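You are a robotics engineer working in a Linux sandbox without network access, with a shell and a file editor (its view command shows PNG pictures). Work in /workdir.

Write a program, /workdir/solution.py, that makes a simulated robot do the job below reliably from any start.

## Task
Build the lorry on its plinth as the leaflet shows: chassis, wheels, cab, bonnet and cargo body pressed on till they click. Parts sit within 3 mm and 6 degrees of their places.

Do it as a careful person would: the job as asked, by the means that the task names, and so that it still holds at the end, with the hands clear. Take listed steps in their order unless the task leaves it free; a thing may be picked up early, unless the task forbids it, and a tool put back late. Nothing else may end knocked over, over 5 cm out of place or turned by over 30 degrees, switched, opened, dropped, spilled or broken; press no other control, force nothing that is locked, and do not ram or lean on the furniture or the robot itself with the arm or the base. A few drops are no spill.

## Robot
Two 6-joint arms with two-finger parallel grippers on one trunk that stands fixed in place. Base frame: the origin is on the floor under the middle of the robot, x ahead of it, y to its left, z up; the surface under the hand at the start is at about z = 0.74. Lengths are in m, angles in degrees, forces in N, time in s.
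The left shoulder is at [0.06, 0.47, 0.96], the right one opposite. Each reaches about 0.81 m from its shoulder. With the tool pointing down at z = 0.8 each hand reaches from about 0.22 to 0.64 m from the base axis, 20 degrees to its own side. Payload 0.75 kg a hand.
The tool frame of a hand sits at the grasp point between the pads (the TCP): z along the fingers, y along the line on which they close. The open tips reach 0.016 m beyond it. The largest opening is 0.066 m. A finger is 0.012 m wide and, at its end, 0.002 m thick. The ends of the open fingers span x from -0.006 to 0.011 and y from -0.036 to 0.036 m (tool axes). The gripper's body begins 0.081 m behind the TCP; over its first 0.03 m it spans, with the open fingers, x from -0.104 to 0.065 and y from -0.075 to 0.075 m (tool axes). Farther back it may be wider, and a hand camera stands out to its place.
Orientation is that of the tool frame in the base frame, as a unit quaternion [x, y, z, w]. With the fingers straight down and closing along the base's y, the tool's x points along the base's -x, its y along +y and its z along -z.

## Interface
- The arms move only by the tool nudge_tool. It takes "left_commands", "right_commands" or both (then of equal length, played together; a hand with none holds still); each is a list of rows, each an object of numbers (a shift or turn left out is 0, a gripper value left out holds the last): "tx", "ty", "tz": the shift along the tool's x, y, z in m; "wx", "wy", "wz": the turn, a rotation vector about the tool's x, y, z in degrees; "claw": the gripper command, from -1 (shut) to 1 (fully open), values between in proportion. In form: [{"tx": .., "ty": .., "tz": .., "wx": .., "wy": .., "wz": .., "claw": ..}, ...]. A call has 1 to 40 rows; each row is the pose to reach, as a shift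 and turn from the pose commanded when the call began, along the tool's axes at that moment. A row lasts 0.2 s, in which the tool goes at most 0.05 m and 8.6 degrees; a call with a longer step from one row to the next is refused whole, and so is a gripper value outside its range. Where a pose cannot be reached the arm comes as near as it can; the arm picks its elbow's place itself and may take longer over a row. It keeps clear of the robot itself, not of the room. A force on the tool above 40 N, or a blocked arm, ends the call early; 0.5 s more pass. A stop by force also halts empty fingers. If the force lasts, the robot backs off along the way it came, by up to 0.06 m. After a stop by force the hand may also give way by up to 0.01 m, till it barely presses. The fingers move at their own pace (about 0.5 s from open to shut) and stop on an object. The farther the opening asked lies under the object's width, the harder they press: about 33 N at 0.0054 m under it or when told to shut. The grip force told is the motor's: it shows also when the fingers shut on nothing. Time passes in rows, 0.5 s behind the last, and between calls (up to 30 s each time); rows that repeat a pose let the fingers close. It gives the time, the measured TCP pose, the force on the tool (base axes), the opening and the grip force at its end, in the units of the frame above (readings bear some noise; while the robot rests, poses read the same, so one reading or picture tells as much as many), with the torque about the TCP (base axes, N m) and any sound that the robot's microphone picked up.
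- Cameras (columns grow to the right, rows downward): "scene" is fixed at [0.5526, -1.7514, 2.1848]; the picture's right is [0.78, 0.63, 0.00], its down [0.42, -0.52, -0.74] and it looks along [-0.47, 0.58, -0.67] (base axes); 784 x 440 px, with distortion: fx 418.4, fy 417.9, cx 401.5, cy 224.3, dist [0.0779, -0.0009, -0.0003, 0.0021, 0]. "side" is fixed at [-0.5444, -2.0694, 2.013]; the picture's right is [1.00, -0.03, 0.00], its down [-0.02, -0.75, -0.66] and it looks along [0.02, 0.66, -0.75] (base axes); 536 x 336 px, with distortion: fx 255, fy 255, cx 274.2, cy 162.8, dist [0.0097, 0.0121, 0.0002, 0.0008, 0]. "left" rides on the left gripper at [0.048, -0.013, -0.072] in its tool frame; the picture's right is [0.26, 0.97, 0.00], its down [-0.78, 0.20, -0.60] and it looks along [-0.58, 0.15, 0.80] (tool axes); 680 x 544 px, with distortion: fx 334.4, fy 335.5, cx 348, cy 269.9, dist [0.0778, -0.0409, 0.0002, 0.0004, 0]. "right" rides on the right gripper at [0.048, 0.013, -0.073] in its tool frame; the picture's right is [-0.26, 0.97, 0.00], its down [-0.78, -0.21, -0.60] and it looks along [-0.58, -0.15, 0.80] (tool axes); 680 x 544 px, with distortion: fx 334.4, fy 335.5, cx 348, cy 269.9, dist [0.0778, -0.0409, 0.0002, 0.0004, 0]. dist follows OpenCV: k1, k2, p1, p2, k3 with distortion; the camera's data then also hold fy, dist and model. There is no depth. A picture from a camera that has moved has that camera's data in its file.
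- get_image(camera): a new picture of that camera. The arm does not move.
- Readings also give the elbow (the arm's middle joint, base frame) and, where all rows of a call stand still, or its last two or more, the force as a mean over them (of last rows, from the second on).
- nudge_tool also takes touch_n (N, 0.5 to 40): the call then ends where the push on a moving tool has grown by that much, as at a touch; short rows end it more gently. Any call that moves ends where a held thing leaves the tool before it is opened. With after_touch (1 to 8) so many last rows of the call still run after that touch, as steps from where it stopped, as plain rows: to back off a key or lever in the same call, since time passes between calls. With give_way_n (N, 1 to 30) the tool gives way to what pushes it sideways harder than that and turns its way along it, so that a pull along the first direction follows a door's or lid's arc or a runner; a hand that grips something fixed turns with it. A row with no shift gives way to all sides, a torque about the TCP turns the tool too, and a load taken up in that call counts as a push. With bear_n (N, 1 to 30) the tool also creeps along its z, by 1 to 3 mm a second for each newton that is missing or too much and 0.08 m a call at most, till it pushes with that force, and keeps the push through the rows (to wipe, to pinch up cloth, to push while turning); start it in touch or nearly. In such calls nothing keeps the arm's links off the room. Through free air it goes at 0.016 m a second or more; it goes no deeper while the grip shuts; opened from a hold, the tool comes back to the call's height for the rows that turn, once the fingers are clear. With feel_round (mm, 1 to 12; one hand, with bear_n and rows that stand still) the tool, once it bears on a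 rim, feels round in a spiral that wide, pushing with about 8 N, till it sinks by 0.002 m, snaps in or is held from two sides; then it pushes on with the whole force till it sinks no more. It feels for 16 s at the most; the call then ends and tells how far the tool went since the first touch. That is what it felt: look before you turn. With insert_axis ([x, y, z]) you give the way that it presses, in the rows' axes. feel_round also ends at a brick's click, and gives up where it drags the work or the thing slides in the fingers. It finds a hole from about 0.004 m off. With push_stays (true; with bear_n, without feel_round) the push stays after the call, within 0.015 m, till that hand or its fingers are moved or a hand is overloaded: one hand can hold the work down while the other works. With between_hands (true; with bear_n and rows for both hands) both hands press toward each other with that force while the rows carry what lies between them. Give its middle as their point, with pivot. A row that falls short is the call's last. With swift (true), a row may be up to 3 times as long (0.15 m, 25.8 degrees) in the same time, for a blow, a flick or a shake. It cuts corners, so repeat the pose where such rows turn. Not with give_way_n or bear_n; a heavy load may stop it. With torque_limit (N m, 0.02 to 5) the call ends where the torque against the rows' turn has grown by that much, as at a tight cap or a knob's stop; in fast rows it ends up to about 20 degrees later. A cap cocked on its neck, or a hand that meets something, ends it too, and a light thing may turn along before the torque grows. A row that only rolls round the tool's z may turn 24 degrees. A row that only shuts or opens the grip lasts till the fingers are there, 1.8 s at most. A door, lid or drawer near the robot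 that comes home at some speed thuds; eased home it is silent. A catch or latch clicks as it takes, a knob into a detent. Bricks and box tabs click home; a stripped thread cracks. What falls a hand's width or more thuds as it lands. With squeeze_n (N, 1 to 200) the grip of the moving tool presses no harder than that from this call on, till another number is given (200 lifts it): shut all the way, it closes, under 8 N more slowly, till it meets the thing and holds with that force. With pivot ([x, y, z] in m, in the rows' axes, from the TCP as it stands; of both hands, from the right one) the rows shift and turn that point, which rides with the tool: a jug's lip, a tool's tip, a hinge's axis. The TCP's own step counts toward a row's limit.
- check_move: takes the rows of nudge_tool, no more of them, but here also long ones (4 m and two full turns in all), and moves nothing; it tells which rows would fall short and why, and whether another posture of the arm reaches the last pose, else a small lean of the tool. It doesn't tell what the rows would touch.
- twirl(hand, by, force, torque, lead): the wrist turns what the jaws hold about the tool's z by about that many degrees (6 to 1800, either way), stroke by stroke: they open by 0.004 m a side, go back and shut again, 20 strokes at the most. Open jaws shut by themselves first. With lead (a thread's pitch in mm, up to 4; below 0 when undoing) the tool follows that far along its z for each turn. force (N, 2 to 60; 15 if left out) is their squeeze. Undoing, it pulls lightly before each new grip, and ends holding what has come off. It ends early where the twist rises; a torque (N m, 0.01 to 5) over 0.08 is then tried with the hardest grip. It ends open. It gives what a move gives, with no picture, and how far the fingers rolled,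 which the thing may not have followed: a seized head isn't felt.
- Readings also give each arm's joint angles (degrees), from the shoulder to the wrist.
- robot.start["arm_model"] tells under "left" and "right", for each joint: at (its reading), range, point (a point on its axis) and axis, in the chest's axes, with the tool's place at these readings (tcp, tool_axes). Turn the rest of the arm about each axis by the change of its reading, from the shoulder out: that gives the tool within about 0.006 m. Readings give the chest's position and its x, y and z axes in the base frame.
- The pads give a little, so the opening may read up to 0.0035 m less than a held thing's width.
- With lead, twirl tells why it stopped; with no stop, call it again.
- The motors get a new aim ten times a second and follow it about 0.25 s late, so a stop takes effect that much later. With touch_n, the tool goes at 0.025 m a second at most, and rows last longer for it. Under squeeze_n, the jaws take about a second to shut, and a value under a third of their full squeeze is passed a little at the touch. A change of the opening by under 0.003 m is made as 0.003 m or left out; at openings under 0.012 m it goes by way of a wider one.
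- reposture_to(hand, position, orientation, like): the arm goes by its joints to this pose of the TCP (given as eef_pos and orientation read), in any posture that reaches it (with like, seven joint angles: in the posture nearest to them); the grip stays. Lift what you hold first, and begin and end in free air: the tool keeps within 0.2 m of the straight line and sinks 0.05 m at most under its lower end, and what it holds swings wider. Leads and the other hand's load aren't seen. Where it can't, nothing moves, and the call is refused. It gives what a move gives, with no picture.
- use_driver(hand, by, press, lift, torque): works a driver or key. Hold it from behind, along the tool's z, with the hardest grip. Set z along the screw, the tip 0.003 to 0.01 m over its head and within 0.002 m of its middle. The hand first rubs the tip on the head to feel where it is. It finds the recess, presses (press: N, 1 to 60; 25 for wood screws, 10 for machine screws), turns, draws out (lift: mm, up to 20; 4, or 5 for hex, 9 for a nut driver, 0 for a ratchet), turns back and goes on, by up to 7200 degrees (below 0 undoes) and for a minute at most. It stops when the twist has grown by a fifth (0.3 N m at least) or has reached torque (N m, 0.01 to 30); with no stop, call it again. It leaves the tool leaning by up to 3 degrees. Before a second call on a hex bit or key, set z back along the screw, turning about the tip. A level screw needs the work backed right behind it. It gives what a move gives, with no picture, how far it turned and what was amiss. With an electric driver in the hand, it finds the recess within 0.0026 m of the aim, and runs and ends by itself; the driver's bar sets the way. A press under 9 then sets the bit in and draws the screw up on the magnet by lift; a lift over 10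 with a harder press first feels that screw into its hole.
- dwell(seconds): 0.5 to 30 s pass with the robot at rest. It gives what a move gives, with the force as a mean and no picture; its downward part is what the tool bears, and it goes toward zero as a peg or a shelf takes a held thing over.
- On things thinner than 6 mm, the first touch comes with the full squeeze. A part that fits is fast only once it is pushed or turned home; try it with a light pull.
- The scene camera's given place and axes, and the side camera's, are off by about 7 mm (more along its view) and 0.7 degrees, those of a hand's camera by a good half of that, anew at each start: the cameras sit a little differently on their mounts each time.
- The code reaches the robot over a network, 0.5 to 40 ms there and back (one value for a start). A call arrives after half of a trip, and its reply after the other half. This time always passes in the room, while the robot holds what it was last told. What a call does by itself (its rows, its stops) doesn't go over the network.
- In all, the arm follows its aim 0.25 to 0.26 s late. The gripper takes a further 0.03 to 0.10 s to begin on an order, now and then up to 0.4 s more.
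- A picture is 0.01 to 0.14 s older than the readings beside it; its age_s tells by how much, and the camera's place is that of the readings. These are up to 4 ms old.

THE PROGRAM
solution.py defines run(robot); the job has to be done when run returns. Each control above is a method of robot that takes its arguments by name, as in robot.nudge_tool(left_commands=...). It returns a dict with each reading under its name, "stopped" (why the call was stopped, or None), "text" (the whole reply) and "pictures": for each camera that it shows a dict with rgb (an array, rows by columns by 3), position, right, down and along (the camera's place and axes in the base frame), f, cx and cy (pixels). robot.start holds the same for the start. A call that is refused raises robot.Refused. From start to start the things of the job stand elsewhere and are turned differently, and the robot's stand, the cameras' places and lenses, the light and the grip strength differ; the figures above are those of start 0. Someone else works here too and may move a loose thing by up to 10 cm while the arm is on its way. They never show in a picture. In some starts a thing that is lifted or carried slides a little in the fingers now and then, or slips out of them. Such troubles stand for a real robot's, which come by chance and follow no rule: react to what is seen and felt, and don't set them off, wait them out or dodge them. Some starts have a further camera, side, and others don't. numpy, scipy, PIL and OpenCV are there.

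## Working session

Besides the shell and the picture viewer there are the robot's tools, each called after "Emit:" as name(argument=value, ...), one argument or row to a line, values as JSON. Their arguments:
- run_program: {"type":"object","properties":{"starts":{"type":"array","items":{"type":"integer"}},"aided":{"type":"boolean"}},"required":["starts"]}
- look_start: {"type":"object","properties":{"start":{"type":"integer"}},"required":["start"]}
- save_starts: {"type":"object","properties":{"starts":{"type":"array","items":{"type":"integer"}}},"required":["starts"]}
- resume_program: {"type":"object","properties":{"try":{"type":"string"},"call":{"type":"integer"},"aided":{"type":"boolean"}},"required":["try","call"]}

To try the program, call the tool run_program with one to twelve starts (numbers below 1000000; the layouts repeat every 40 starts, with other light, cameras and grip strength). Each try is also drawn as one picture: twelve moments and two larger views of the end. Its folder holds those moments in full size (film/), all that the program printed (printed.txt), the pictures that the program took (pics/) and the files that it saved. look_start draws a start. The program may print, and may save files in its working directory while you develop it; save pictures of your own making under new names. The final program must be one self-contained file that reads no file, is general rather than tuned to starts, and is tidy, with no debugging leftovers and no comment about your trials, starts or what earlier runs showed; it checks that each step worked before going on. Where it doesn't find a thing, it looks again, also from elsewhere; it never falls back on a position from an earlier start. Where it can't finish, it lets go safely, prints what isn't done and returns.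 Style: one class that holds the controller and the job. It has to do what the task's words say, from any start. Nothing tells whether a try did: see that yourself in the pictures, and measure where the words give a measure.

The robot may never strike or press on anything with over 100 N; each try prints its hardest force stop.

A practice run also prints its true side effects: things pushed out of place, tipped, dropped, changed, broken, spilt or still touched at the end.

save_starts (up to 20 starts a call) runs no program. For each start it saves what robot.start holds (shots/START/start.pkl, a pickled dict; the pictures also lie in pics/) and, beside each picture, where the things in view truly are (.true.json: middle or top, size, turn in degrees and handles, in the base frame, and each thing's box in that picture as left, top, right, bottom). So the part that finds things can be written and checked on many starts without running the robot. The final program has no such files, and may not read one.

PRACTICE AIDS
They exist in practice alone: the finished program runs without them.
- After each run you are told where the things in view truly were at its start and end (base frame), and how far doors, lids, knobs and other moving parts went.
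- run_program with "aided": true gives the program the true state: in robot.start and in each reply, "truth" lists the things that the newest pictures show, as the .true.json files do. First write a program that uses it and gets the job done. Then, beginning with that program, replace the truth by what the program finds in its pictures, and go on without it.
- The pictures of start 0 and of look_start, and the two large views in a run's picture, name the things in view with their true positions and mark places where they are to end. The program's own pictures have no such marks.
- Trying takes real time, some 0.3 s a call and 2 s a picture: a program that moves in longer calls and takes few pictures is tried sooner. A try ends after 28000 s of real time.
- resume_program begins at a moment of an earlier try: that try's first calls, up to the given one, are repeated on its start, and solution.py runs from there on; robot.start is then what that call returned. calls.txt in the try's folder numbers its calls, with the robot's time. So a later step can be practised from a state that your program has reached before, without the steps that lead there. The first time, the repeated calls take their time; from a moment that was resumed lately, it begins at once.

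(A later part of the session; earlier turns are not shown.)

```bash
cd /workdir; cat src/g_move.py src/h_plan.py
```

```text
    # ------------------------------------------------------------ moving

    def play(self, tracks):
        """Sends (arm, commanded poses) tracks in step; tells whether they ran to their end."""
        length = max(len(poses) for _, poses in tracks)
        for begin in range(0, length, 40):
            rows, ends = {}, []
            for arm, poses in tracks:
                poses = [poses[min(k, len(poses) - 1)] for k in range(begin, min(begin + 40, length))]
                shifts = [gap(arm.command, T) * ([1] * 3 + [180 / np.pi] * 3) for T in poses]
                rows[arm.name + '_commands'] = [
                    dict(zip(('tx', 'ty', 'tz', 'wx', 'wy', 'wz'), map(float, v)), claw=arm.claw) for v in shifts]
                ends.append(poses[-1])
            self.read(self.robot.nudge_tool(**rows))
            text, stopped = self.reply['text'], self.reply['stopped']
            for (arm, _), end in zip(tracks, ends):
                arm.command = arm.reading if stopped else end
                arm.adrift |= bool(stopped) or 'out of reach' in text
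            if stopped:
                return False
        return True

    def drive(self, tracks):
        """Plays tracks that have to run to their end."""
        if not self.play([(arm, self.bridged(arm.command, poses)) for arm, poses in tracks]):
            raise RuntimeError(self.reply['stopped'])

    def lead(self, arm, q, drift):
        """How far the command has to lead soft joints that drift up (1), down (-1) or not at all."""
        sag = np.array([[[0, 0.85, 0.2, 0.2, 0.2, 0]], [[0, 0.3, 0.2, 0.2, 0.2, 0]]]) * gravity_load(arm.side, q)
        falling, rising = arm.lag[:, None] - sag
        return (rising + falling) / 2 + drift * (rising - falling) / 2

    def track(self, arm, waypoints, pace, force=np.zeros(3)):
        """Commanded poses that take the readings through the waypoints, and the joints' drift at the end."""
        path = [arm.q]
        for q in waypoints:
            tools = forward(arm.side, np.linspace(path[-1], q, 9)).tool
            strides = np.linalg.norm(np.reshape([gap(A, B) for A, B in zip(tools, tools[1:])], (-1, 2, 3)), axis=2)
            path += list(np.linspace(path[-1], q, int(8 * (strides / [0.032, 0.11]).max() / pace) + 2)[1:])
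        drifts = [np.zeros(6)]
        for change in np.diff(path, axis=0):
            drifts.append(np.clip(drifts[-1] + change / 0.1, -1, 1))
        path, drifts = np.array(path[1:] + path[-1:] * 2), np.array(drifts[1:] + drifts[-1:] + drifts[:1])
        commands = path + self.lead(arm, path, drifts) + give(arm.side, path, force, TIP_CORNERS.mean(0))
        return forward(arm.side, commands).tool, drifts[-2]

    @staticmethod
    def bridged(start, poses):
        """The poses, with others in between wherever a row would be too long."""
        rows = [start]
        for T in poses:
            last, v = rows[-1], gap(rows[-1], T)
            count = int(max(np.linalg.norm(v[:3]) / 0.048, np.linalg.norm(v[3:]) / 0.145)) + 1
            rows += [last @ step(v * k / count) for k in range(1, count + 1)]
        return rows[1:]

    def follow(self, arm, waypoints, pace=1.0, learn=True):
        poses, drift = self.track(arm, waypoints, pace)
        self.drive([(arm, poses)])
        if learn:
            arm.lag += 0.3 * np.clip(waypoints[-1] - arm.q, -0.4, 0.4) * np.array([drift == -1, drift == 1])

    def line(self, arm, T):
        """Waypoints of the straight way to T, as far as the arm reaches."""
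        start = self.tool(arm)
        v = gap(start, T)
        count = int(np.linalg.norm(v[:3]) / 0.012) + 1
        q = self.joints(arm, np.array([start @ step(v * k / count) for k in range(1, count + 1)]))
        return list(q[np.cumprod(joint_room(q) > -4) > 0]) or [arm.q]

    def settle(self, arm, T, within=0.0007):
        """Goes straight to a pose nearby, and corrects until the readings agree."""
        for _ in range(4):
            error = gap(self.tool(arm), T)
            if np.linalg.norm(error[:3]) < within and np.linalg.norm(error[3:]) < within * 12:
                return
            self.follow(arm, self.line(arm, T), 0.4)

    def open_to(self, arm, width):
        arm.claw = float(np.clip(2 * width / FULL_OPENING - 1, -1, 1))
        self.drive([(arm, [arm.command] * 2)])

    def park(self, arm):
        """Takes an arm out of the way; there, an absolute move makes its commanded pose known again."""
        if arm.command is not None and np.abs(arm.q - PARK).max() > 4:
            self.travel(arm, PARK)
        if arm.adrift:
            arm.command, arm.adrift = forward(arm.side, PARK).tool, False
            self.read(self.robot.reposture_to(
                hand=arm.name, position=arm.command[:3, 3].tolist(), like=np.insert(PARK, 2, 0).tolist(),
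                orientation=Rotation.from_matrix(arm.command[:3, :3]).as_quat().tolist()))

    def exert(self, arm, T, force, point):
        """Pushes with a point of the tool, so that the tool keeps the pose T for all that its joints give."""
        q = self.joints(arm, T)[None]
        bend = give(arm.side, q, force, point)
        command = forward(arm.side, q + bend + self.lead(arm, q, np.clip(bend / 0.2, -1, 1))).tool[0]
        self.drive([(arm, [arm.command @ step(gap(arm.command, command) / 2), command, command])])

    def push(self, arm, way, point, forces):
        """Pushes straight along a way, harder and harder, till it clicks or gives way; tells whether it clicked."""
        start, extra, clicks = self.tool(arm), np.zeros(3), self.clicks
        for force in forces:
            shift = self.tool(arm)[:3, 3] - start[:3, 3]
            if self.clicks > clicks or np.linalg.norm(shift) > 0.008:
                break
            self.exert(arm, pose(way * (shift @ way)) @ start, way * force + extra, point)
            extra = np.clip(extra + 0.6 * np.clip(way * force + arm.force, -5, 5), -10, 10)
        return self.clicks > clicks

    def lean(self, arm, degrees):
        """Sets the joints' aims so far from where they would rest."""
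        q = arm.q[None]
        self.drive([(arm, forward(arm.side, q + self.lead(arm, q, 0) + degrees).tool)])

    def relax(self, arm, force=np.zeros(3)):
        self.lean(arm, give(arm.side, arm.q, force, PINCH_POINT))

    def band(self, arm):
        """The middle and the half width of the leads within which an arm's joints stick."""
        middle, edge = self.lead(arm, np.array([arm.q] * 2), np.c_[0:2])
        return middle, 0.85 * (edge - middle)

    def steer(self, arm, point, wanted, bias):
        """The plain shift of the command that makes the sticking joints move a point as wanted, and their changes."""
        rates, (middle, half) = point_rates(arm.side, arm.q, point), self.band(arm)
        lead, shift = np.clip(joints_for(arm.side, arm.command) - arm.q - middle - bias, -half, half), np.zeros(3)
        for reach in (0.002, 0.001, 0.0005, 0.0002):
            shifts = shift + reach * self.scatter
            leads = lead + shifts @ np.linalg.inv(rates)[:, :3].T
            changes = leads - (1 - CREEPING) * np.clip(leads, -half, half)
            errors = (changes @ rates.T - np.r_[wanted, 0, 0, 0]) * np.repeat([1, 0.04], 3)
            k = ((errors ** 2).sum(1) + 0.01 * (shifts ** 2).sum(1)).argmin()
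            shift = shifts[k]
        return shift, changes[k]

    def creep(self, arm, T, point, way, entry):
        """Edges a point of the tool along a way to where it is at T; where it catches, from entry on, it circles."""
        heading = np.linalg.solve(point_rates(arm.side, arm.q, point), np.r_[way, 0, 0, 0])
        self.lean(arm, self.band(arm)[1] * np.clip(heading * 0.03, -0.8, 0.8))
        across, bias, offset, mark, stuck, free = np.linalg.svd(way[None])[2][1:], 0.0, 0.0, np.inf, 0, 0.0
        for _ in range(160):
            error, q = apply(T, point) - apply(self.tool(arm), point), arm.q
            left, lead, stuck = error @ way, (arm.command - arm.reading)[:3, 3] @ way, stuck + 1
            aside, clear, inside = error - way * left, left > entry + 0.002, left < entry - 0.003
            if left < mark - 0.0007:
                offset = -aside if stuck > 9 and not clear else offset
                free = lead if left > entry or mark > 1 else min(lead, free + 0.001)
                mark, stuck = left, 0
            angle = np.sqrt(5.5 * max(stuck - 7, 0)) * (not clear)
            self.trace(left, aside, (lead - free) * 1000, -arm.force @ way, stuck)
            if left < -0.001 or left < 0.0015 and stuck > 3 or angle > 15 or stuck > 15 and (clear or not entry):
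                break
            aside = aside + offset + np.array([np.cos(angle), np.sin(angle)]) @ across * angle * 0.00013
            ahead = 0.0014 if inside else 0.001 * np.clip(1.5 - np.linalg.norm(aside) / 0.001, 0.4, 1)
            shift, changes = self.steer(arm, point, aside * (0.25 if inside else 0.5) + way * ahead, bias)
            excess = lead + shift @ way - free - (0.007 if clear or inside else 0.003) - 0.0001 * stuck
            self.drive([(arm, [pose(shift - way * max(excess, 0)) @ arm.command])])
            bias = np.clip(bias + 0.3 * (changes - arm.q + q), -0.4, 0.4)
        self.drive([(arm, [pose(way * min(free - lead, 0)) @ arm.command])])

    # ------------------------------------------------------------ keeping clear

    def limbs(self, arm, q=None):
        """An arm's fingers, hand and forearm as obstacles."""
        q = arm.q if q is None else q
        chain = forward(arm.side, q + self.misreading(arm, q))
        along = Rotation.align_vectors([chain.points[3] - chain.points[2]], [Z])[0].as_matrix()
        return self.fingers(chain.tool, arm.width) + [
            (self.forms['hand'], chain.tool), (self.forms['forearm'], pose(chain.points[2], along))]

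    def obstacles(self, but=()):
        return self.furniture + [self.platform] + self.items(but)

    def hand_balls(self, width):
        """The hand as balls in the tool's axes; they grow with the distance from the fingertips."""
        finger = self.finger_skin + Y * width / 2
        points = np.vstack([finger, finger * [1, -1, 1], self.hand_skin])
        return points, np.interp(-points[:, 2], [0.0, 0.04, 0.1], [0, 0.002, 0.006])

    def room(self, arm, q, width, items, limit=0.008, load=None):
        """The least gap between the items and an arm, with the body that it holds, at each of many readings."""
        chain = forward(arm.side, q + self.misreading(arm, q))
        points, radii = self.hand_balls(width)
        if load:
            extra = apply(load.T, load.form.points[load.form.lottery < 0.25])
            points, radii = np.vstack([points, extra]), np.r_[radii, np.zeros(len(extra))]
        forearms = pose(chain.points[:, 2], chain.axes[:, 3, :, None] * -arm.side * Z)
        return np.minimum(clearance(items, chain.tool, points, radii, limit),
                          clearance(items, forearms, np.linspace(0 * Z, FOREARM * Z, 8), 0.04, limit))

    def route(self, arm, q):
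        """Waypoints of the lowest clear way to a reading; none where there is no such way."""
        items, options = self.obstacles([arm.held]) + self.limbs(self.other(arm)), []
        for height in (0, 0.05, 0.1, 0.16, 0.22):
            top = max(self.tool(arm)[2, 3], self.tool(arm, q)[2, 3]) + height
            route = [arm.q] + [self.raised(arm, end, top) for end in (arm.q, q) if height] + [q]
            path = np.vstack([np.linspace(a, b, int(np.abs(b - a).max() / 1.5) + 2) for a, b in zip(route, route[1:])])
            gaps = self.room(arm, path, arm.width, items, 0.025, arm.held)
            tips = self.tool(arm, path)[:, :3, 3]
            wanted = np.minimum(*[gaps[k] - 0.002 + 0.15 * np.linalg.norm(tips - tips[k], axis=1) for k in (0, -1)])
            if gaps.min() > min(gaps[0], gaps[-1], 0.002) - 0.001:
                options.append(((gaps - np.minimum(wanted, 0.024)).min(), route))
                if options[-1][0] > 0:
                    break
        return max(options, key=lambda option: option[0])[1][1:] if options else []

    def travel(self, arm, q):
        route = self.route(arm, q)
        if not route:
            self.follow(arm, self.route(arm, PARK) or self.fail('no clear way'))
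        self.follow(arm, route or self.route(arm, q) or self.fail('no clear way'))

    def raised(self, arm, q, level):
        """A reading with the tool above where it is at q: straight up as far as it reaches, then from the shoulder."""
        T = self.tool(arm, q)
        for share in (1, 0.7, 0.4, 0):
            higher = self.joints(arm, pose(Z * share * (level - T[2, 3])) @ T)
            if joint_room(higher) > -3 and np.abs(higher - q).max() < 50:
                break
        reach = np.hypot(T[0, 3] - 0.06, T[1, 3] - 0.47 * arm.side)
        return higher - np.eye(6)[1] * np.degrees((1 - share) * (level - T[2, 3]) / reach)

    def face(self, arm, target, sights, turned=0.0, avoid=()):
        """Makes the camera look at a point, by the cheapest sight that the arm can take; tells whether it could."""
        lens, tools, costs = arm.mount @ pose(rotation=turn(X, 16)), [], []
        for direction, distance, cost in sights:
            rolls = Rotation.align_vectors([direction], [Z])[0].as_matrix() @ about(Z, np.arange(0, 360, 15))
            tools += list(pose(target - direction * distance, rolls) @ inverse(lens))
            costs += [cost] * len(rolls)
        q = self.joints(arm, np.array(tools))
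        costs = costs + 0.7 * np.abs(q[:, 3]) + 0.5 * np.abs(q[:, 5] - turned) + 1e4 * (joint_room(q) < 4)
        items = self.obstacles([arm.held]) + self.limbs(self.other(arm)) + list(avoid)
        for some in np.array_split(np.argsort(costs)[:(costs < 1e4).sum()], 20):
            clear = some[self.room(arm, q[some], arm.width, items, 0.03, arm.held) > 0.029] if len(some) else some
            route = self.route(arm, q[clear[0]]) if len(clear) else []
            if route:
                self.follow(arm, route)
                return True
        return False

    def watch(self, holder, carrier, T):
        """Brings the free hand to where it sees a part go onto its carrier at T; returns the arms that see it."""
        arm, body, spot = self.other(holder), holder.held, (T @ holder.held.T)[:3, 3]
        marks = [apply(self.where(thing), thing.form.points) for thing in (body, carrier)]
        marks = [points[np.argsort(np.linalg.norm(points - spot, axis=1) * self.random.random(len(points)))[:120]]
                 for points in marks]
        items, own = self.items() + self.limbs(holder), unit(spot - (T @ holder.mount)[:3, 3])
        directions = [turn(Z, heading) @ turn(Y, dip) @ X for heading in range(0, 360, 20) for dip in (22, 36, 50)]
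        merits = []
        for direction in directions:
            eye = spot - direction * 0.2
            shown = [(cast(items, eye, unit(points - eye)).t > np.linalg.norm(points - eye, axis=1) - 0.001).mean()
                     for points in marks]
            merits.append(np.sqrt(np.prod(np.add(shown, 0.01))) * (0.3 + np.linalg.norm(np.cross(direction, own))))
        sights = [(direction, distance, 300 * (1 - merit / max(merits)) + 900 * distance)
                  for direction, merit in zip(directions, merits) for distance in (0.17, 0.21, 0.26, 0.32)]
        ahead = [limb for back in (0, HOVER) for limb in self.limbs(holder, self.joints(holder, T @ pose(-Z * back)))]
        self.open_to(arm, FULL_OPENING)
        return [holder, arm] if self.face(arm, spot, sights, avoid=ahead) else [holder]

    def back_off(self, arm):
        """Draws the hand back along its fingers or upward, whichever is clearer."""
        T, items = self.tool(arm), self.obstacles([arm.held])
        ways = [self.line(arm, pose(way * HOVER) @ T) for way in (-T[:3, 2], unit(Z - T[:3, 2]), Z)]
        gaps = [self.room(arm, np.array(way), arm.width, items, 0.002, arm.held).min() + 1e-4 * len(way) for way in ways]
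        self.follow(arm, ways[int(np.argmax(gaps))], 0.3, learn=False)

    # ------------------------------------------------------------ choosing grasps

    def grasps(self, kind):
        """All tool poses, in a part's axes, that pinch it and touch it nowhere else."""
        form, rows = self.forms[kind], []
        for point, axis, width, cost in PINCHES[kind]:
            turns = about(axis, np.arange(0, 360, 7.5)) @ np.array([np.cross(axis, -Z), axis, -Z]).T
            turns = np.concatenate([turns, turns @ turn(Z, 180)])
            tools, width = pose(np.array(point) / 1000 - turns @ PINCH_POINT, turns), width / 1000
            for opening, back in ((width + 0.002, 0), (width + 0.009, 0), (width + 0.009, 0.012), (width + 0.009, 0.025)):
                points, radii = self.hand_balls(min(opening, FULL_OPENING))
                tools = tools[clearance([(form, np.eye(4))], tools, points - Z * back, radii / 2, 0.001) > 0]
            rows += [(T, width, cost) for T in tools]
        tools, widths, costs = map(np.array, zip(*rows))
        spins = np.arange(0, 360, 15 if kind in ROUND else 180 if kind in REVERSIBLE else 360)
        return Record(tools=tools, widths=widths, costs=costs, twins=pose(rotation=about(Z, spins)))

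    def awkwardness(self, arm, tools, lift):
        """A cost for each of many grasping poses, from the joints' limits, the tool's slant and the table."""
        costs = np.full(tools.shape[:-2], np.inf)
        wrist = tools[..., :3, 3] - tools[..., :3, 2] * HAND - [0.06, 0.47 * arm.side, 0.96]
        above = (tools[..., 2, 2] < 0.2) & (np.linalg.norm(wrist, axis=-1) < UPPER_ARM + FOREARM)
        above[above] = tools[above][:, 2, 3] + (tools[above][:, 2, :3] @ self.hand_corners.T).min(-1) > TABLE
        tools = tools[above]
        q = joints_for(arm.side, np.stack([tools, pose(lift) @ tools, tools @ pose(-Z * HOVER)])) - np.degrees(arm.calibration[:6])
        margins = np.minimum(q - JOINT_LOW, JOINT_HIGH - q).min(0)
        strain = (np.exp(-np.maximum(margins, 0) / [8, 8, 18, 15, 10, 10]) * [1, 1, 2, 1, 1.5, 1]).sum(-1)
        costs[above] = np.where(margins.min(-1) > 0, strain + 2 * (1 + tools[:, 2, 2]), np.inf)
        return costs

    def ratings(self, arm, body, T, lift, play):
        """For each grasp of a part posed at T: its cost, and the like-looking turn of the part that it needs."""
        grasps, items = body.form.grasps, self.obstacles([body])
        tools = T @ grasps.twins @ grasps.tools[:, None]
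        costs, checked = self.awkwardness(arm, tools, lift), np.zeros(tools.shape[:2], bool)
        rows = np.arange(len(costs))
        for _ in range(6):
            twin = costs.argmin(1)
            due = np.isfinite(costs[rows, twin]) & ~checked[rows, twin]
            for width in set(grasps.widths[due]):
                k = np.flatnonzero(due & (grasps.widths == width))
                at = tools[k, twin[k]]
                way = np.stack([at, pose(lift / 3) @ at] + [at @ pose(-Z * back) for back in (0.015, 0.03, HOVER)], 1)
                gaps = self.room(arm, self.joints(arm, way.reshape(-1, 4, 4)), opening_for(width, play), items, 0.006)
                gaps = gaps.reshape(len(k), -1).min(1)
                costs[k, twin[k]] += np.where(gaps > 0, 3 * (1 - gaps / 0.006) ** 2, np.inf)
                checked[k, twin[k]] = True
        costs[~checked] = np.inf
        return Record(costs=costs.min(1), twins=grasps.twins[costs.argmin(1)])

    def best_grasp(self, body, starts, ends):
        """The cheapest grasp of either arm, given both arms' ratings at the start and at the end."""
        grasps = body.form.grasps
        totals = np.array([start.costs + end.costs + grasps.costs + body.shunned for start, end in zip(starts, ends)])
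        a, k = np.unravel_index(totals.argmin(), totals.shape)
        return Record(cost=totals[a, k], arm=self.arms[a], tool=grasps.tools[k], width=grasps.widths[k],
                      start=starts[a].twins[k], end=ends[a].twins[k], stop=None)

    def both_ratings(self, body, T, lift, play):
        return [self.ratings(arm, body, T, lift, play) for arm in self.arms]

    def free_spots(self, body):
        """A few level places, well within an arm's reach, with room to set a part down."""
        grid, radius = pixel_grid((0.28, -0.56), (0.6, 0.6), 0.02), body.form.size / 2
        levels = np.array([self.ground(grid + way * radius * 0.8) for way in unit(pixel_grid((-1, -1), (2, 2), 1))])
        points = np.c_[grid, levels[0] + 0.017]
        others = [(other.form, self.where(other)) for other in self.parts if other.found and other is not body]
        stands = [(self.forms[arm.name + ' stands'], mat.T) for arm, mat in zip(self.arms, self.mats)]
        gaps = clearance(others + stands, pose(points), np.zeros((1, 3)), radius, 0.05)
        inside = np.abs(grid[:, 0] - self.table[1][0, 3]) < 0.17 - radius
        good = (np.ptp(levels, axis=0) == 0) & (levels[0] < TABLE + 0.01) & (gaps > 0.004) & inside
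        spots = []
        for arm in self.arms:
            worth = np.where(good, gaps - 0.25 * np.abs(np.hypot(grid[:, 0] - 0.06, grid[:, 1] - 0.47 * arm.side) - 0.4), -np.inf)
            worth[grid[:, 1] * arm.side < 0] = -np.inf
            while np.isfinite(worth.max()) and len(spots) < 4 + 4 * (arm is self.right):
                spots.append(points[worth.argmax()] - Z * 0.017)
                worth[np.linalg.norm(grid - spots[-1][:2], axis=1) < 0.06] = -np.inf
        return spots

    def stops(self, body):
        """Poses in which a part can be set down on the table."""
        form, poses = body.form, []
        for R, height in form.rests:
            turns = about(Z, np.arange(0, 360, 360 if body.kind in ROUND and abs(R[2, 2]) > 0.9 else 15)) @ R
            poses += [T for spot in self.free_spots(body) for T in pose(spot + Z * height, turns) @ pose(-centre(form))]
        if not poses:
            raise RuntimeError('no room on the table')
        return np.array(poses)

    def plan(self, body, starts, ends):
        """The grasp that takes a part to its goal or, where there is none, to a better way of lying on the table."""
        grasps, best = body.form.grasps, self.best_grasp(body, starts, ends)
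        if best.cost < REGRASP_COST:
            return best
        stops, tools = self.stops(body), grasps.twins[::1 + 2 * (body.kind in ROUND)] @ grasps.tools[:, None]
        at = [np.array([self.awkwardness(arm, stop @ tools, Z * LIFT).min(1) for stop in stops]) + grasps.costs
              for arm in self.arms]
        first, second = (np.min([(a + rating.costs).min(1) for a, rating in zip(at, both)], 0) for both in (starts, ends))
        detour = 40 - 10 * stops[:, 2, 2]
        totals = first + np.minimum(second, detour)
        for k in np.argsort(totals)[:10]:
            if totals[k] + REGRASP_COST / 2 >= best.cost:
                break
            drops, picks = (self.both_ratings(body, stops[k], Z * LIFT, play) for play in (DROP_PLAY, PICK_PLAY))
            option = self.best_grasp(body, starts, drops)
            option.cost += min(self.best_grasp(body, picks, ends).cost, detour[k]) + REGRASP_COST / 2
            if option.cost < best.cost:
                best, best.stop = option, stops[k]
        return best

    def fingertip_pose(self, arm, point, normal, carried=(), shift=np.eye(4)):
        """The cost and the pose of the best way to put the shut fingertips to a surface that then moves by a shift."""
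        corners = TIP_CORNERS @ np.swapaxes(self.pokes, 1, 2)
        weights = np.exp(((corners @ normal).min(1, keepdims=True) - corners @ normal) / 0.0005)
        tools = pose(point - np.einsum('nk,nki->ni', weights, corners) / weights.sum(1)[:, None], self.pokes)
        costs = np.maximum(*[self.awkwardness(arm, T @ tools, Z * LIFT) for T in (np.eye(4), shift)])
        costs += 1.5 * (1 + tools[:, :3, 2] @ normal)
        order = np.argsort(costs)[:min(np.isfinite(costs).sum(), 300)]
        if not len(order):
            return np.inf, None
        tools, costs = tools[order], costs[order]
        checks = [(pose(normal * 0.004), self.obstacles(), 0.004), (np.eye(4), self.limbs(self.other(arm)), 0.04),
                  (pose(normal * 0.006 + Z * 0.015), self.obstacles(), 0.006),
                  (pose(normal * 0.006 + Z * LIFT), self.obstacles(), 0.006)]
        if carried:
            checks += [(step(gap(np.eye(4), shift) * share), self.obstacles(carried), 0.003) for share in (0.3, 0.6, 1)]
        for T, items, limit in checks:
            gaps = self.room(arm, self.joints(arm, T @ tools), 0.0, items, limit)
            costs += np.where(gaps > 0.3 * limit, 3 * (1 - gaps / limit) ** 2, np.inf)
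        return costs.min(), tools[costs.argmin()]
```

```bash
cd /workdir; cat src/e_state.py src/f_find.py
```

```text
# ---------------------------------------------------------------- the controller and the job

# How far an arm may be off: its joints' zeros, their sag, its camera's seat, and its joints in the present posture.
CALIBRATION = np.radians([1.5, 1, 1, 2.5, 2, 2.5] + [0.01, 0.5, 0.5, 0.3, 0.3, 0.01] + [0.17] * 3 + [0.4] * 3 + [0.12] * 6)
VIEW_NOISE = np.array([0.0003] * 3 + [0.001] * 3)
# How a part slips in the fingers, a slab slides and a part tumbles: millimetres and degrees.
SLIP, SLIDE, TUMBLE = np.array([[[4, 0.4, 4], [2, 16, 2]], [[10, 10, 0.1], [0.02, 0.02, 3]], [[3, 3, 3], [8, 8, 8]]])
GOOD_FIT = 0.45
WIDE_FIT = ((20, (10, 6, 4)), (9, (3, 2)), (4, (1.4, 1)))
WIDEST_FIT = ((32, (18, 12, 8)),) + WIDE_FIT
FINE_FIT = ((10, (5, 3, 2)), (4, (1.4, 1)))
# Views of the left mat, mirrored for the right one: offset, direction, distance and the wrist's spin.
MAT_VIEWS = [((0, 0, 0), (0.4, 0, -1), 0.44, 0), ((0, 0, 0), (0.3, -0.4, -1), 0.38, 100), ((0, 0.02, 0), (0.35, 0.2, -1), 0.38, -100),
             ((0.07, 0.05, 0), (0.35, 0, -1), 0.29, 0), ((-0.07, 0.04, 0), (-0.1, 0, -1), 0.29, 0),
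             ((0, -0.23, 0), (0.35, -0.55, -1), 0.38, 40)]
LARGE = 0.09
HOVER, LIFT, PICK_PLAY, DROP_PLAY = 0.045, 0.03, 0.005, 0.0
REGRASP_COST, AWKWARD = 7, 5
# Views of one spot: direction, mirrored for the right arm, and the wrist's spin.
SPOT_VIEWS = [((0.35, 0, -1), 0), ((0.2, -0.6, -1), 100), ((-0.1, 0.45, -1), -100)]
CLICK_FORCES, BRACE_FORCES, SQUEEZE = (8, 14, 19, 24, 28, 32, 32), (8, 16, 22, 25), 17
PARK = np.array([0, -22, 118, 0, 80, 0.0])


class LorryBuilder:
    """Finds the parts with the hand cameras, and fits them one by one in the leaflet's order."""

    def __init__(self, robot):
        self.robot = robot
        self.forms = {kind: shape(solids) for kind, solids in kit_solids().items()}
        self.forms.update(blade=shape(finger_solids()[:1]), knuckle=shape(finger_solids()[1:], 0.1),
                          hand=shape(hand_solids(), 9),
                          forearm=shape([box(span(45), span(45), (0, 300), 'finger')], 9))
        for name, side in (('left', 1), ('right', -1)):
            self.forms.update({name + ' mat': shape(mat_solids(side)), name + ' stands': shape(mat_solids(side)[1:], 9)})
        self.platform = shape([box((-400, 180), span(600), (600, 840), 'finger')], 9), np.eye(4)
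        self.furniture = [(shape(solids, 9), pose((0.34, 0.32, TABLE))) for solids in furniture_solids()]
        self.table = self.furniture[0]
        self.finger_skin = np.vstack([skin(finger_solids()[:1], 3.5), skin(finger_solids()[1:], 10)])
        self.hand_skin = skin(hand_solids(), 14)
        self.hand_corners = (points := self.hand_balls(0.01)[0])[ConvexHull(points).vertices]
        for kind in PINCHES:
            form = self.forms[kind]
            form.aspects, form.rests, form.grasps = aspects(form), rests(form, kind in ROUND), self.grasps(kind)
        self.covariance = np.diag(np.tile(CALIBRATION, 2) ** 2)
        self.pokes = downward_turns()
        self.bodies, self.mats, self.parts, self.plinth = [], [], [], None
        self.clicks, self.random = 0, np.random.default_rng(0)
        self.scatter = np.vstack([np.zeros(3), self.random.normal(size=(400, 3))])
        self.arms = self.left, self.right = [
            Record(name=name, side=side, slot=slot, calibration=np.zeros(24), mount=camera_mount(side), command=None,
                   lag=np.array([[-0.15, -1.5, -0.45, -0.1, -0.3, -0.2], [0.15, -0.05, 0.4, 0.1, 0.2, 0.2]]),
                   q=PARK, parent=None, claw=1.0, held=None, grip=0.0, adrift=True)
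            for name, side, slot in (('left', 1, 0), ('right', -1, 24))]
        self.read(robot.start)

    # ------------------------------------------------------------ what is known: arms, cameras and bodies

    def read(self, reply):
        self.reply = reply
        for sound in re.findall(r'heard:.*', reply['text']):
            self.clicks += sound.count('snap') + sound.count('click') - sound.count('pop')
        for arm in self.arms:
            turned = Rotation.from_quat(reply[arm.name + '_orientation']).as_matrix()
            arm.reading = pose(reply[arm.name + '_eef_pos'], turned)
            q = fused(arm.side, arm.reading, np.delete(reply[arm.name + '_joint angles'], 2) - JOINT_ZERO)
            self.fade(arm, np.linalg.norm(q - arm.q))
            arm.q, arm.width, arm.force = q, reply[arm.name + '_gripper_width'], np.array(reply[arm.name + '_force'])

    def fade(self, arm, degrees):
        """Forgets an arm's error in its last posture as it moves away from that."""
        k, kept = arm.slot + np.arange(18, 24), np.exp(-degrees / 60)
        arm.calibration[18:] *= kept
        self.covariance[k] *= kept
        self.covariance[:, k] *= kept
        self.covariance[k, k] += (1 - kept ** 2) * CALIBRATION[18:] ** 2

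    @staticmethod
    def fail(reason):
        raise RuntimeError(reason)

    def other(self, arm):
        return self.right if arm is self.left else self.left

    def misreading(self, arm, q):
        zero, sag, _, present = np.degrees(arm.calibration).reshape(4, 6)
        return zero + sag * gravity_load(arm.side, q) + present

    def tool(self, arm, q=None):
        """Where the tool truly is at a reading."""
        q = arm.q if q is None else q
        return forward(arm.side, q + self.misreading(arm, q)).tool

    def joints(self, arm, T):
        """The reading at which the tool truly is at T."""
        q = joints_for(arm.side, T)
        return q - self.misreading(arm, q)

    def add_body(self, kind):
        body = Record(kind=kind, form=self.forms[kind], slot=len(self.covariance), parent=None, T=np.eye(4),
                      found=False, hidden=False, sure=False, fitted=False, clicked=False, score=0.0, seen=0, shunned=0.0, home=None)
        self.covariance = block_diag(self.covariance, np.eye(6))
        self.bodies.append(body)
        return body

    def doubt(self, body, millimetres, degrees):
        """Restarts a body's uncertainty, in its parent's axes."""
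        k = slice(body.slot, body.slot + 6)
        self.covariance[k], self.covariance[:, k] = 0, 0
        self.covariance[k, k] = np.diag(np.r_[np.ones(3) * millimetres / 1000, np.radians(np.ones(3) * degrees)] ** 2)

    def shake(self, body, millimetres, degrees):
        """Adds to a body's uncertainty."""
        k = np.arange(6) + body.slot
        self.covariance[k, k] += np.r_[np.ones(3) * millimetres / 1000, np.radians(np.ones(3) * degrees)] ** 2

    def where(self, thing):
        """The pose of a body, or of an arm's tool."""
        if not hasattr(thing, 'form'):
            return self.tool(thing)
        return thing.T if thing.parent is None else self.where(thing.parent) @ thing.T

    def rides(self, thing, carrier):
        return thing is not None and (thing is carrier or self.rides(thing.parent, carrier))

    def middle(self, body):
        return apply(self.where(body), centre(body.form))

    def attach(self, body, parent):
        """Lets a body ride on an arm, on another body or on nothing from now on."""
        T = self.where(body)
        body.parent, body.T = parent, np.eye(4)
        body.T = inverse(self.where(body)) @ T
        for arm in self.arms:
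            arm.held = body if arm is parent else None if arm.held is body else arm.held

    def items(self, but=()):
        return [(b.form, self.where(b)) for b in self.bodies if b.found and not any(b is other for other in but)]

    def correct(self, change):
        for arm in self.arms:
            arm.calibration += change[arm.slot:arm.slot + 24]
        for body in self.bodies:
            pivot = pose(apply(body.T, centre(body.form)))
            body.T = pivot @ step(change[body.slot:body.slot + 6]) @ inverse(pivot) @ body.T

    # ------------------------------------------------------------ looking

    def look(self, arms):
        """A view from each of the arms, once they are at rest."""
        self.read(self.robot.dwell(seconds=0.5))
        views = list(map(develop, [self.robot.get_image(camera=arm.name)['pictures'][arm.name] for arm in arms]))
        for arm, view in zip(arms, views):
            view.arm, view.q, view.opening, view.other = arm, arm.q, arm.width, self.limbs(self.other(arm))
            view.error, view.noise, view.camera = np.zeros(6), VIEW_NOISE, None
            fingers = np.median(view.tones[-100:-40, np.r_[10:60, -60:-10]], (0, 1))
            view.cast[1:] = (fingers - TONES[PAINTS.index('finger')])[1:]
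        return views

    def camera(self, view):
        if view.camera is not None:
            return view.camera
        return self.tool(view.arm, view.q) @ step(view.error) @ view.arm.mount @ step(view.arm.calibration[12:18])

    def fingers(self, T, opening):
        return [(self.forms[name], T @ pose(Y * flip * opening / 2, np.diag([1, flip, 1])))
                for flip in (1, -1) for name in ('blade', 'knuckle')]

    def scene(self, view, column=0, size=0):
        """All that a view shows, in the camera's axes, and (with size) how it moves there as the state changes."""
        arm, to_camera = view.arm, inverse(self.camera(view))
        tool = inverse(arm.mount @ step(arm.calibration[12:18]))
        items = self.fingers(tool, view.opening) + [(form, to_camera @ T) for form, T in view.other + [self.table]]
        owners = [arm, None, arm] + [None] * (len(items) - 3)
        for body in self.bodies:
            if body.found and not body.hidden:
                items.append((body.form, tool @ body.T if body.parent is arm else to_camera @ self.where(body)))
                owners.append(body)
        if not size:
            return items, owners
        on_hand = np.zeros((6, size))
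        on_hand[:, arm.slot + 12:arm.slot + 18] = -np.eye(6)
        in_room = on_hand - adjoint(to_camera) @ self.arm_rates(arm, view.q, size)
        in_room[:, column:column + 6] = -adjoint(tool)
        rates = []
        for owner, (_, T) in zip(owners, items):
            rates.append(on_hand if self.rides(owner, arm) else in_room)
            while owner is not None and owner is not arm:
                own = np.zeros((6, size))
                if hasattr(owner, 'form'):
                    T = T @ inverse(owner.T)
                    own[:, owner.slot:owner.slot + 6] = adjoint(T @ pose(apply(owner.T, centre(owner.form))))
                else:
                    own = adjoint(to_camera) @ self.arm_rates(owner, owner.q, size)
                rates[-1], owner = rates[-1] + own, owner.parent
        return items, owners, rates

    def arm_rates(self, arm, q, size):
        chain, rates = forward(arm.side, q + self.misreading(arm, q)), np.zeros((6, size))
        twists = np.c_[np.cross(chain.points, chain.axes), chain.axes].T
        rates[:, arm.slot:arm.slot + 24] = np.c_[twists, twists * gravity_load(arm.side, q), np.zeros((6, 6)), twists]
        return rates

    def balance(self, view):
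        """Takes the picture's exposure and colour cast from the surfaces that should show in it."""
        uv = pixel_grid((0, 0), view.size, 16)
        paint = cast(self.scene(view)[0], np.zeros(3), sight(view, uv)).paint
        known = np.isin(paint, [PAINTS.index(name) for name in ('mat', 'slate', 'olive', 'tan')]) & usable(view, uv)
        if known.sum() > 30:
            view.cast = np.median(sample(view.tones, uv[known]) - TONES[paint[known]], 0)

    def edge_terms(self, views, reach, only):
        """For each view and thing in it: its edge points' candidates, and how they move with the state."""
        terms, first = [], len(self.covariance)
        for k, view in enumerate(views):
            items, owners, rates = self.scene(view, first + 6 * k, first + 6 * len(views))
            chosen = [i for i, owner in enumerate(owners) if owner is not None and (only is None or self.rides(owner, only))]
            edges = outline(view, items, chosen, 3.0)
            if len(edges.uv):
                offsets, merits = edge_candidates(view, edges, reach)
                motion = edge_rates(view, edges)
                terms += [Record(owner=owners[i], offsets=offsets[m], merits=merits[m], motion=motion[m], rates=rates[i])
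                          for i, m in ((i, edges.item == i) for i in chosen) if m.any()]
        return terms

    def adjust(self, views, schedule=FINE_FIT, only=None):
        """Fits the arms' calibration and all poses, or only one body's pose, to the edges in the views."""
        first = len(self.covariance)
        prior = block_diag(self.covariance, *[np.diag(view.noise ** 2) for view in views])
        moved = np.concatenate([np.zeros(first)] + [view.error for view in views])
        free = np.arange(len(prior)) if only is None else only.slot + np.arange(6)
        information = np.linalg.inv(prior[np.ix_(free, free)])
        for reach, blurs in schedule:
            for view in views if only is None else ():
                self.balance(view)
            terms, change = self.edge_terms(views, reach, only), np.zeros(len(prior))
            for blur in np.repeat(blurs, 3):
                matrix, pull = information.copy(), -information @ moved[free]
                for term in terms:
                    aim, term.trust = assign(term.offsets, term.merits, term.motion @ (term.rates @ change), blur)
                    weights = term.trust * np.clip(term.trust.mean() * 6 - 1.2, 0.02, 1) / blur ** 2 / (1 + len(aim) / 80)
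                    rates, weighted = term.rates[:, free], term.motion.T * weights
                    matrix += rates.T @ (weighted @ term.motion @ rates)
                    pull += rates.T @ (weighted @ aim)
                change[free] = np.linalg.solve(matrix, pull)
            self.correct(change)
            moved += change
            for view, error in zip(views, moved[first:].reshape(-1, 6)):
                view.error = error.copy()
        if only is None:
            self.covariance = np.linalg.inv(matrix)[:first, :first]
        for body in self.bodies if only is None else [only]:
            trust = np.concatenate([np.zeros(0)] + [term.trust for term in terms if self.rides(term.owner, body)])
            body.seen, body.score = len(trust), trust.sum() / (len(trust) + 1)

    def search(self, body, views):
        """Fits a body from other poses near its own, and keeps one that is clearly better."""
        held = any(body is arm.held for arm in self.arms)
        spread = SLIP if held else TUMBLE if body.kind in PINCHES else SLIDE
        pivot, start = pose(PINCH_POINT if held else apply(body.T, centre(body.form))), body.T
        best = 1.15 * body.score ** 2 * body.seen, start
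        self.doubt(body, *spread)
        for shift, angles in self.random.normal(size=(10, 2, 3)) * spread:
            body.T = pivot @ step(np.r_[shift / 1000, np.radians(angles)]) @ inverse(pivot) @ start
            self.adjust(views, WIDE_FIT, only=body)
            best = max(best, (body.score ** 2 * body.seen, body.T), key=lambda fit: fit[0])
            if body.score > GOOD_FIT + 0.05 and best[1] is body.T:
                break
        body.T = best[1]
        self.doubt(body, *spread / 3)

    def observe(self, arms, schedule=FINE_FIT, suspects=()):
        """Fits all to a view from each of the arms; suspects that fit badly are tried in other poses."""
        views = self.look(arms)
        for view in views:
            view.noise = VIEW_NOISE / 5
            self.fade(view.arm, 1)
        self.adjust(views, schedule)
        for body in suspects:
            if body.score < GOOD_FIT and body.seen > 40:
                self.search(body, views)
                self.adjust(views)
        for view in views:
            view.camera = self.camera(view)
        return views

    # ------------------------------------------------------------ finding things

    def match_slab(self, view, body, paint, around, radius):
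        """The place near a point where a flat rectangular body covers the most of its colour in a view."""
        cell, half = 0.005, np.linalg.norm(body.form.high[:2]) + 0.005
        count, inner = 2 * int((half + radius) / cell) + 1, 2 * int(half / cell) + 1
        ground = (pixel_grid((0, 0), (count, count), 1) - count // 2) * cell + around[:2]
        points = apply(inverse(self.camera(view)), np.c_[ground, np.full(len(ground), TABLE + 0.01)])
        uv = pixels(view, points)
        seen = sample(view.tones, uv.reshape(count, count, 2)).reshape(-1, 3)
        hit = cast(self.scene(view)[0][:4], np.zeros(3), unit(points))
        chroma = np.linalg.norm((seen - view.cast - TONES[PAINTS.index(paint)])[:, 1:], axis=1)
        votes = np.clip((0.16 - chroma) * 20, -1, 1) * (usable(view, uv) & (hit.item < 0) & (points[:, 2] > 0.05))
        best = None
        for yaw in np.arange(-12, 13, 1.5):
            local = np.abs((pixel_grid((0, 0), (inner, inner), 1) - inner // 2) * cell @ turn(Z, yaw)[:2, :2])
            beyond = (local - body.form.high[:2]).max(1)
            template = np.where(beyond < 0, 0.3 + (beyond > -0.025), -1.0 * (beyond < 0.02))
            scores = cv2.matchTemplate(np.float32(votes).reshape(count, -1), np.float32(template).reshape(inner, -1), cv2.TM_CCORR)
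            _, score, _, at = cv2.minMaxLoc(scores)
            if best is None or score > best[0]:
                best = score, pose(np.r_[around[:2] + (np.array(at) - len(scores) // 2) * cell, TABLE], turn(Z, yaw))
        return best[1]

    def refit(self, views, schedule):
        """Calibrates the views' arms afresh on the mats and the plinth."""
        cameras = [self.camera(view) for view in views]
        for view, camera in zip(views, cameras):
            k = slice(view.arm.slot, view.arm.slot + 24)
            view.arm.calibration[:], self.covariance[k], self.covariance[:, k] = 0, 0, 0
            self.covariance[k, k] = np.diag(CALIBRATION ** 2)
            view.error = gap(self.tool(view.arm, view.q), camera @ inverse(view.arm.mount))
        for body in self.bodies:
            self.doubt(body, (40, 40, 0.1), (0.02, 0.02, 5))
        self.adjust(views, schedule)

    def find_mat(self, arm):
        """Looks at an arm's mat from several sides, which also shows how far the arm's readings are off."""
        mat, views, mirror = self.add_body(arm.name + ' mat'), [], np.array([1, arm.side, 1])
        target = np.array([0.44, 0.06 + 0.28 * arm.side, TABLE])
        for offset, along, distance, turned in MAT_VIEWS:
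            if not self.face(arm, target + offset * mirror, sights_along(along * mirror, distance), turned):
                raise RuntimeError('no place to look from')
            view, = self.look([arm])
            place = self.match_slab(view, mat, 'mat', target, 0.16 if not views else 0.07 if len(views) < 3 else 0.02)
            if not views:
                mat.T, mat.found = place, True
            tool = self.tool(arm, view.q)
            view.error = gap(tool, mat.T @ inverse(place) @ tool) * (len(views) < 3)
            views.append(view)
            if len(views) <= 3:
                self.refit(views, WIDEST_FIT)
            target = mat.T[:3, 3]
            for _, T in self.furniture if arm is self.left else ():
                T[:2, 3] = target[:2]
        self.refit(views, WIDE_FIT)
        self.mats.append(mat)
        self.park(arm)
        return views

    def survey(self):
        """Finds the mats and the plinth; returns the views."""
        for arm in self.arms:
            self.park(arm)
        views = self.find_mat(self.left)
        self.mats[0].found = False
        views += self.find_mat(self.right)
        self.mats[0].found = True
        self.plinth = self.add_body('plinth')
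        between = (self.mats[0].T + self.mats[1].T)[:3, 3] / 2
        self.plinth.T, self.plinth.found = self.match_slab(views[len(MAT_VIEWS) - 1], self.plinth, 'slate', between, 0.05), True
        self.refit(views, WIDEST_FIT)
        self.plinth.sure = True
        return views

    def ground(self, places):
        """The height of the table, mat or plinth at each of many places."""
        height = np.full(len(places), TABLE)
        for slab in self.mats + [self.plinth]:
            over = (np.abs((places[:, :2] - slab.T[:2, 3]) @ slab.T[:2, :2]) < slab.form.high[:2]).all(1)
            height[over] = TABLE + slab.form.highs[0, 2]
        return height

    def mask(self, view, body=None):
        """Notes where a view shows bare backdrop, or strikes one more body out of that."""
        rays = sight(view, pixel_grid((0, 0), view.size, 2))
        items, owners = self.scene(view)
        if body:
            view.open &= cast([item for item, owner in zip(items, owners) if owner is body], np.zeros(3), rays).item < 0
            return
        hit = cast(items + [(form, inverse(self.camera(view)) @ T) for form, T in self.furniture[1:]], np.zeros(3), rays)
        slabs = [self.table[0]] + [slab.form for slab in self.mats + [self.plinth]]
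        view.open = np.isin(hit.item, [k for k, (form, _) in enumerate(items) if any(form is slab for slab in slabs)])
        view.backdrop = np.maximum(plausibility(view, hit.paint, 1.7) + 0.8, -2.6)

    def guesses(self, body, looks, places):
        """The likeliest ways in which a part lies at one of the places, by the colours in the views."""
        form, random, count = body.form, np.random.default_rng(0), 12000
        turns, heights = map(np.array, zip(*form.rests))
        leans = int(form.size < LARGE)

        def poses(g):
            """Rows of x, y, yaw, rest and whether it leans on a slab's edge, as middles and turns."""
            rest, arm = g[:, 3].astype(int), 0.3 * form.size * g[:, 4:]
            levels = np.array([self.ground(g[:, :2] + arm * way) for way in ((0, 1), (0, -1), (-1, 0), (1, 0))])
            lean = Rotation.from_rotvec(np.c_[(levels[::2] - levels[1::2]).T * 2 / form.size, np.zeros(len(g))]).as_matrix()
            return np.c_[g[:, :2], levels.mean(0) + heights[rest]], lean @ about(Z, g[:, 2]) @ turns[rest]

        points = np.c_[places, self.ground(places) + 0.012]
        hints = [sample(cv2.blur(maps.max(0), (5, 5)), pixels(view, apply(inverse(camera), points))[:, None] / 2).ravel()
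                 for view, maps, camera in looks]
        odds = np.mean(hints, 0) ** 2 + 1e-4
        g = np.c_[places[random.choice(len(places), count, p=odds / odds.sum())], random.uniform(0, 360, count),
                  random.integers(0, len(turns), count), random.integers(0, 1 + leans, count)]
        for detail, keep, jitter in ((30, 120, 0.12), (60, 60, 0.06), (60, 30, 0.03), (150, 16, 0.015), (150, 12, 0.008), (150, 5 + 3 * leans, 0)):
            middles, turned = poses(g)
            order = np.argsort(-sum(support(*look, form, middles, turned, detail) for look in looks) * (1 + 0.12 * (g[:, 3] == 0)))
            g = g[order[distinct(body.kind, form.size, middles[order], turned[order], keep)]]
            if jitter:
                spread = np.array([form.size, form.size, 110, 0, 0]) * jitter
                g = np.vstack([g, np.c_[g[:, :4], leans - g[:, 4]]] + [g + random.normal(size=g.shape) * spread for _ in range(30)])
        return [pose(middle, R) @ pose(-centre(form)) for middle, R in zip(*poses(g))]

    def rate(self, body, looks, T):
        """Fits a part from a guessed pose, and rates the result by its colours and edges."""
        body.parent, body.T, body.found, large = None, T, True, body.form.size > LARGE
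        self.doubt(body, *(((6, 6, 0.1), (0.05, 0.05, 6)) if large else ((4, 4, 2), (5, 5, 8))))
        self.adjust([look[0] for look in looks], WIDE_FIT if large else FINE_FIT, only=body)
        colours = sum(coverage(view, maps, body.form, inverse(camera) @ body.T) for view, maps, camera in looks) / 12
        rating = max(colours, 0) * min(body.score / 0.55, 1) + (body.score - 0.3) * body.seen
        return Record(rating=rating * (1 + 0.02 * body.T[2, 2]), colours=colours, score=body.score, seen=body.seen, T=body.T)

    def identify(self, body, views, places=None, T=None):
        """Finds how a part lies, at one of the places or near a pose; returns the ratings of all distinct ways."""
        form, looks = body.form, [(view, evidence(view, body.form), self.camera(view)) for view in views]
        fits = [self.rate(body, looks, guess) for guess in ([T] if places is None else self.guesses(body, looks, places))]
        best = max(fits, key=lambda fit: fit.rating).T
        if places is not None:
            middle, variants = apply(best, centre(form)), best[:3, :3] @ QUARTER_TURNS
            variants = variants[(variants[:, 2] @ np.array([R[2] for R, _ in form.rests]).T).max(1) > 0.85]
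            middles = np.tile(middle, (len(variants), 1))
            colours = sum(support(*look, form, middles, variants) for look in looks)
            likely = [k for k in np.argsort(-colours) if colours[k] > 0.6 * colours.max() or variants[k, 2, 2] > 0.85]
            turns = np.concatenate([[best[:3, :3]], variants[likely]])
            for k in distinct(body.kind, form.size, np.zeros((len(turns), 3)), turns, 8)[1:]:
                fits.append(self.rate(body, looks, pose(middle, turns[k]) @ pose(-centre(form))))
        fits.sort(key=lambda fit: -fit.rating)
        poses = np.array([fit.T @ pose(centre(form)) for fit in fits])
        body.T, body.score, body.seen = fits[0].T, fits[0].score, fits[0].seen
        self.doubt(body, (2, 2, 1.5), (3, 3, 4))
        return [fits[k] for k in distinct(body.kind, form.size, poses[:, :3, 3], poses[:, :3, :3], 4)]

    def places(self, around, radius):
        """Points on the table near a place."""
        grid = pixel_grid(around[:2] - radius, around[:2] + radius, 0.004)
        return grid[np.abs(grid[:, 0] - self.table[1][0, 3]) < 0.195]

    def judge(self, body, fits, margin):
        """Keeps a part as found if its best fit is good, and as sure if no other comes near."""
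        body.found = fits[0].score > 0.35 and fits[0].colours > 0
        body.sure = body.found and (len(fits) == 1 or fits[1].rating < margin * fits[0].rating)

    def find_parts(self, views):
        """Finds the parts of the leaflet's steps on and around the mats, the large ones first."""
        self.parts = [self.add_body(kind) for kind, *_ in STEPS]
        for view in views:
            self.mask(view)
        for index in FINDING_ORDER:
            body, side = self.parts[index], int(index in ON_RIGHT_MAT)
            mat, own = self.mats[side], [view for view in views if view.arm is self.arms[side]]
            if index in STANDS:
                place, angle = STANDS[index]
                fits = self.identify(body, own, T=mat.T @ pose(np.array(place) / 1000, turn(X, angle)))
            else:
                fits = self.identify(body, own, self.places(mat.T[:3, 3], 0.26))
            self.judge(body, fits, 0.88)
            for view in views:
                self.mask(view, body)

    def look_round(self, spot, distance):
        """Views of a spot from three sides, taken with the nearer free hand."""
        arm = self.left if spot[1] > 0 else self.right
        arm, views = self.other(arm) if arm.held else arm, []
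        if not self.other(arm).held:
            self.park(self.other(arm))
        self.open_to(arm, FULL_OPENING)
        for along, turned in SPOT_VIEWS:
            if self.face(arm, spot, sights_along(np.array(along) * [1, arm.side, 1], distance), turned):
                views += self.observe([arm], WIDE_FIT)
                self.mask(views[-1])
        return views

    def locate(self, body):
        """Looks for a part where it was last, then all over the table, and makes sure of it from close by."""
        self.attach(body, None)
        last = np.r_[self.middle(body)[:2], TABLE + 0.02]
        for spot, radius in [(last, 0.14)] + [(slab.T[:3, 3], 0.28) for slab in self.mats + [self.plinth]]:
            if not body.found:
                views = self.look_round(spot, 0.2 + 0.7 * radius)
                self.judge(body, self.identify(body, views, self.places(spot, radius)), 0)
            if body.found:
                spot = self.middle(body)
                body.hidden = True
                views = self.look_round(spot, 0.13 + 0.6 * body.form.size)
                body.hidden = False
                self.judge(body, self.identify(body, views, self.places(spot, 0.02)), np.inf)
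            if body.sure:
                return
        raise RuntimeError('the ' + body.kind + ' is nowhere to be seen')
```

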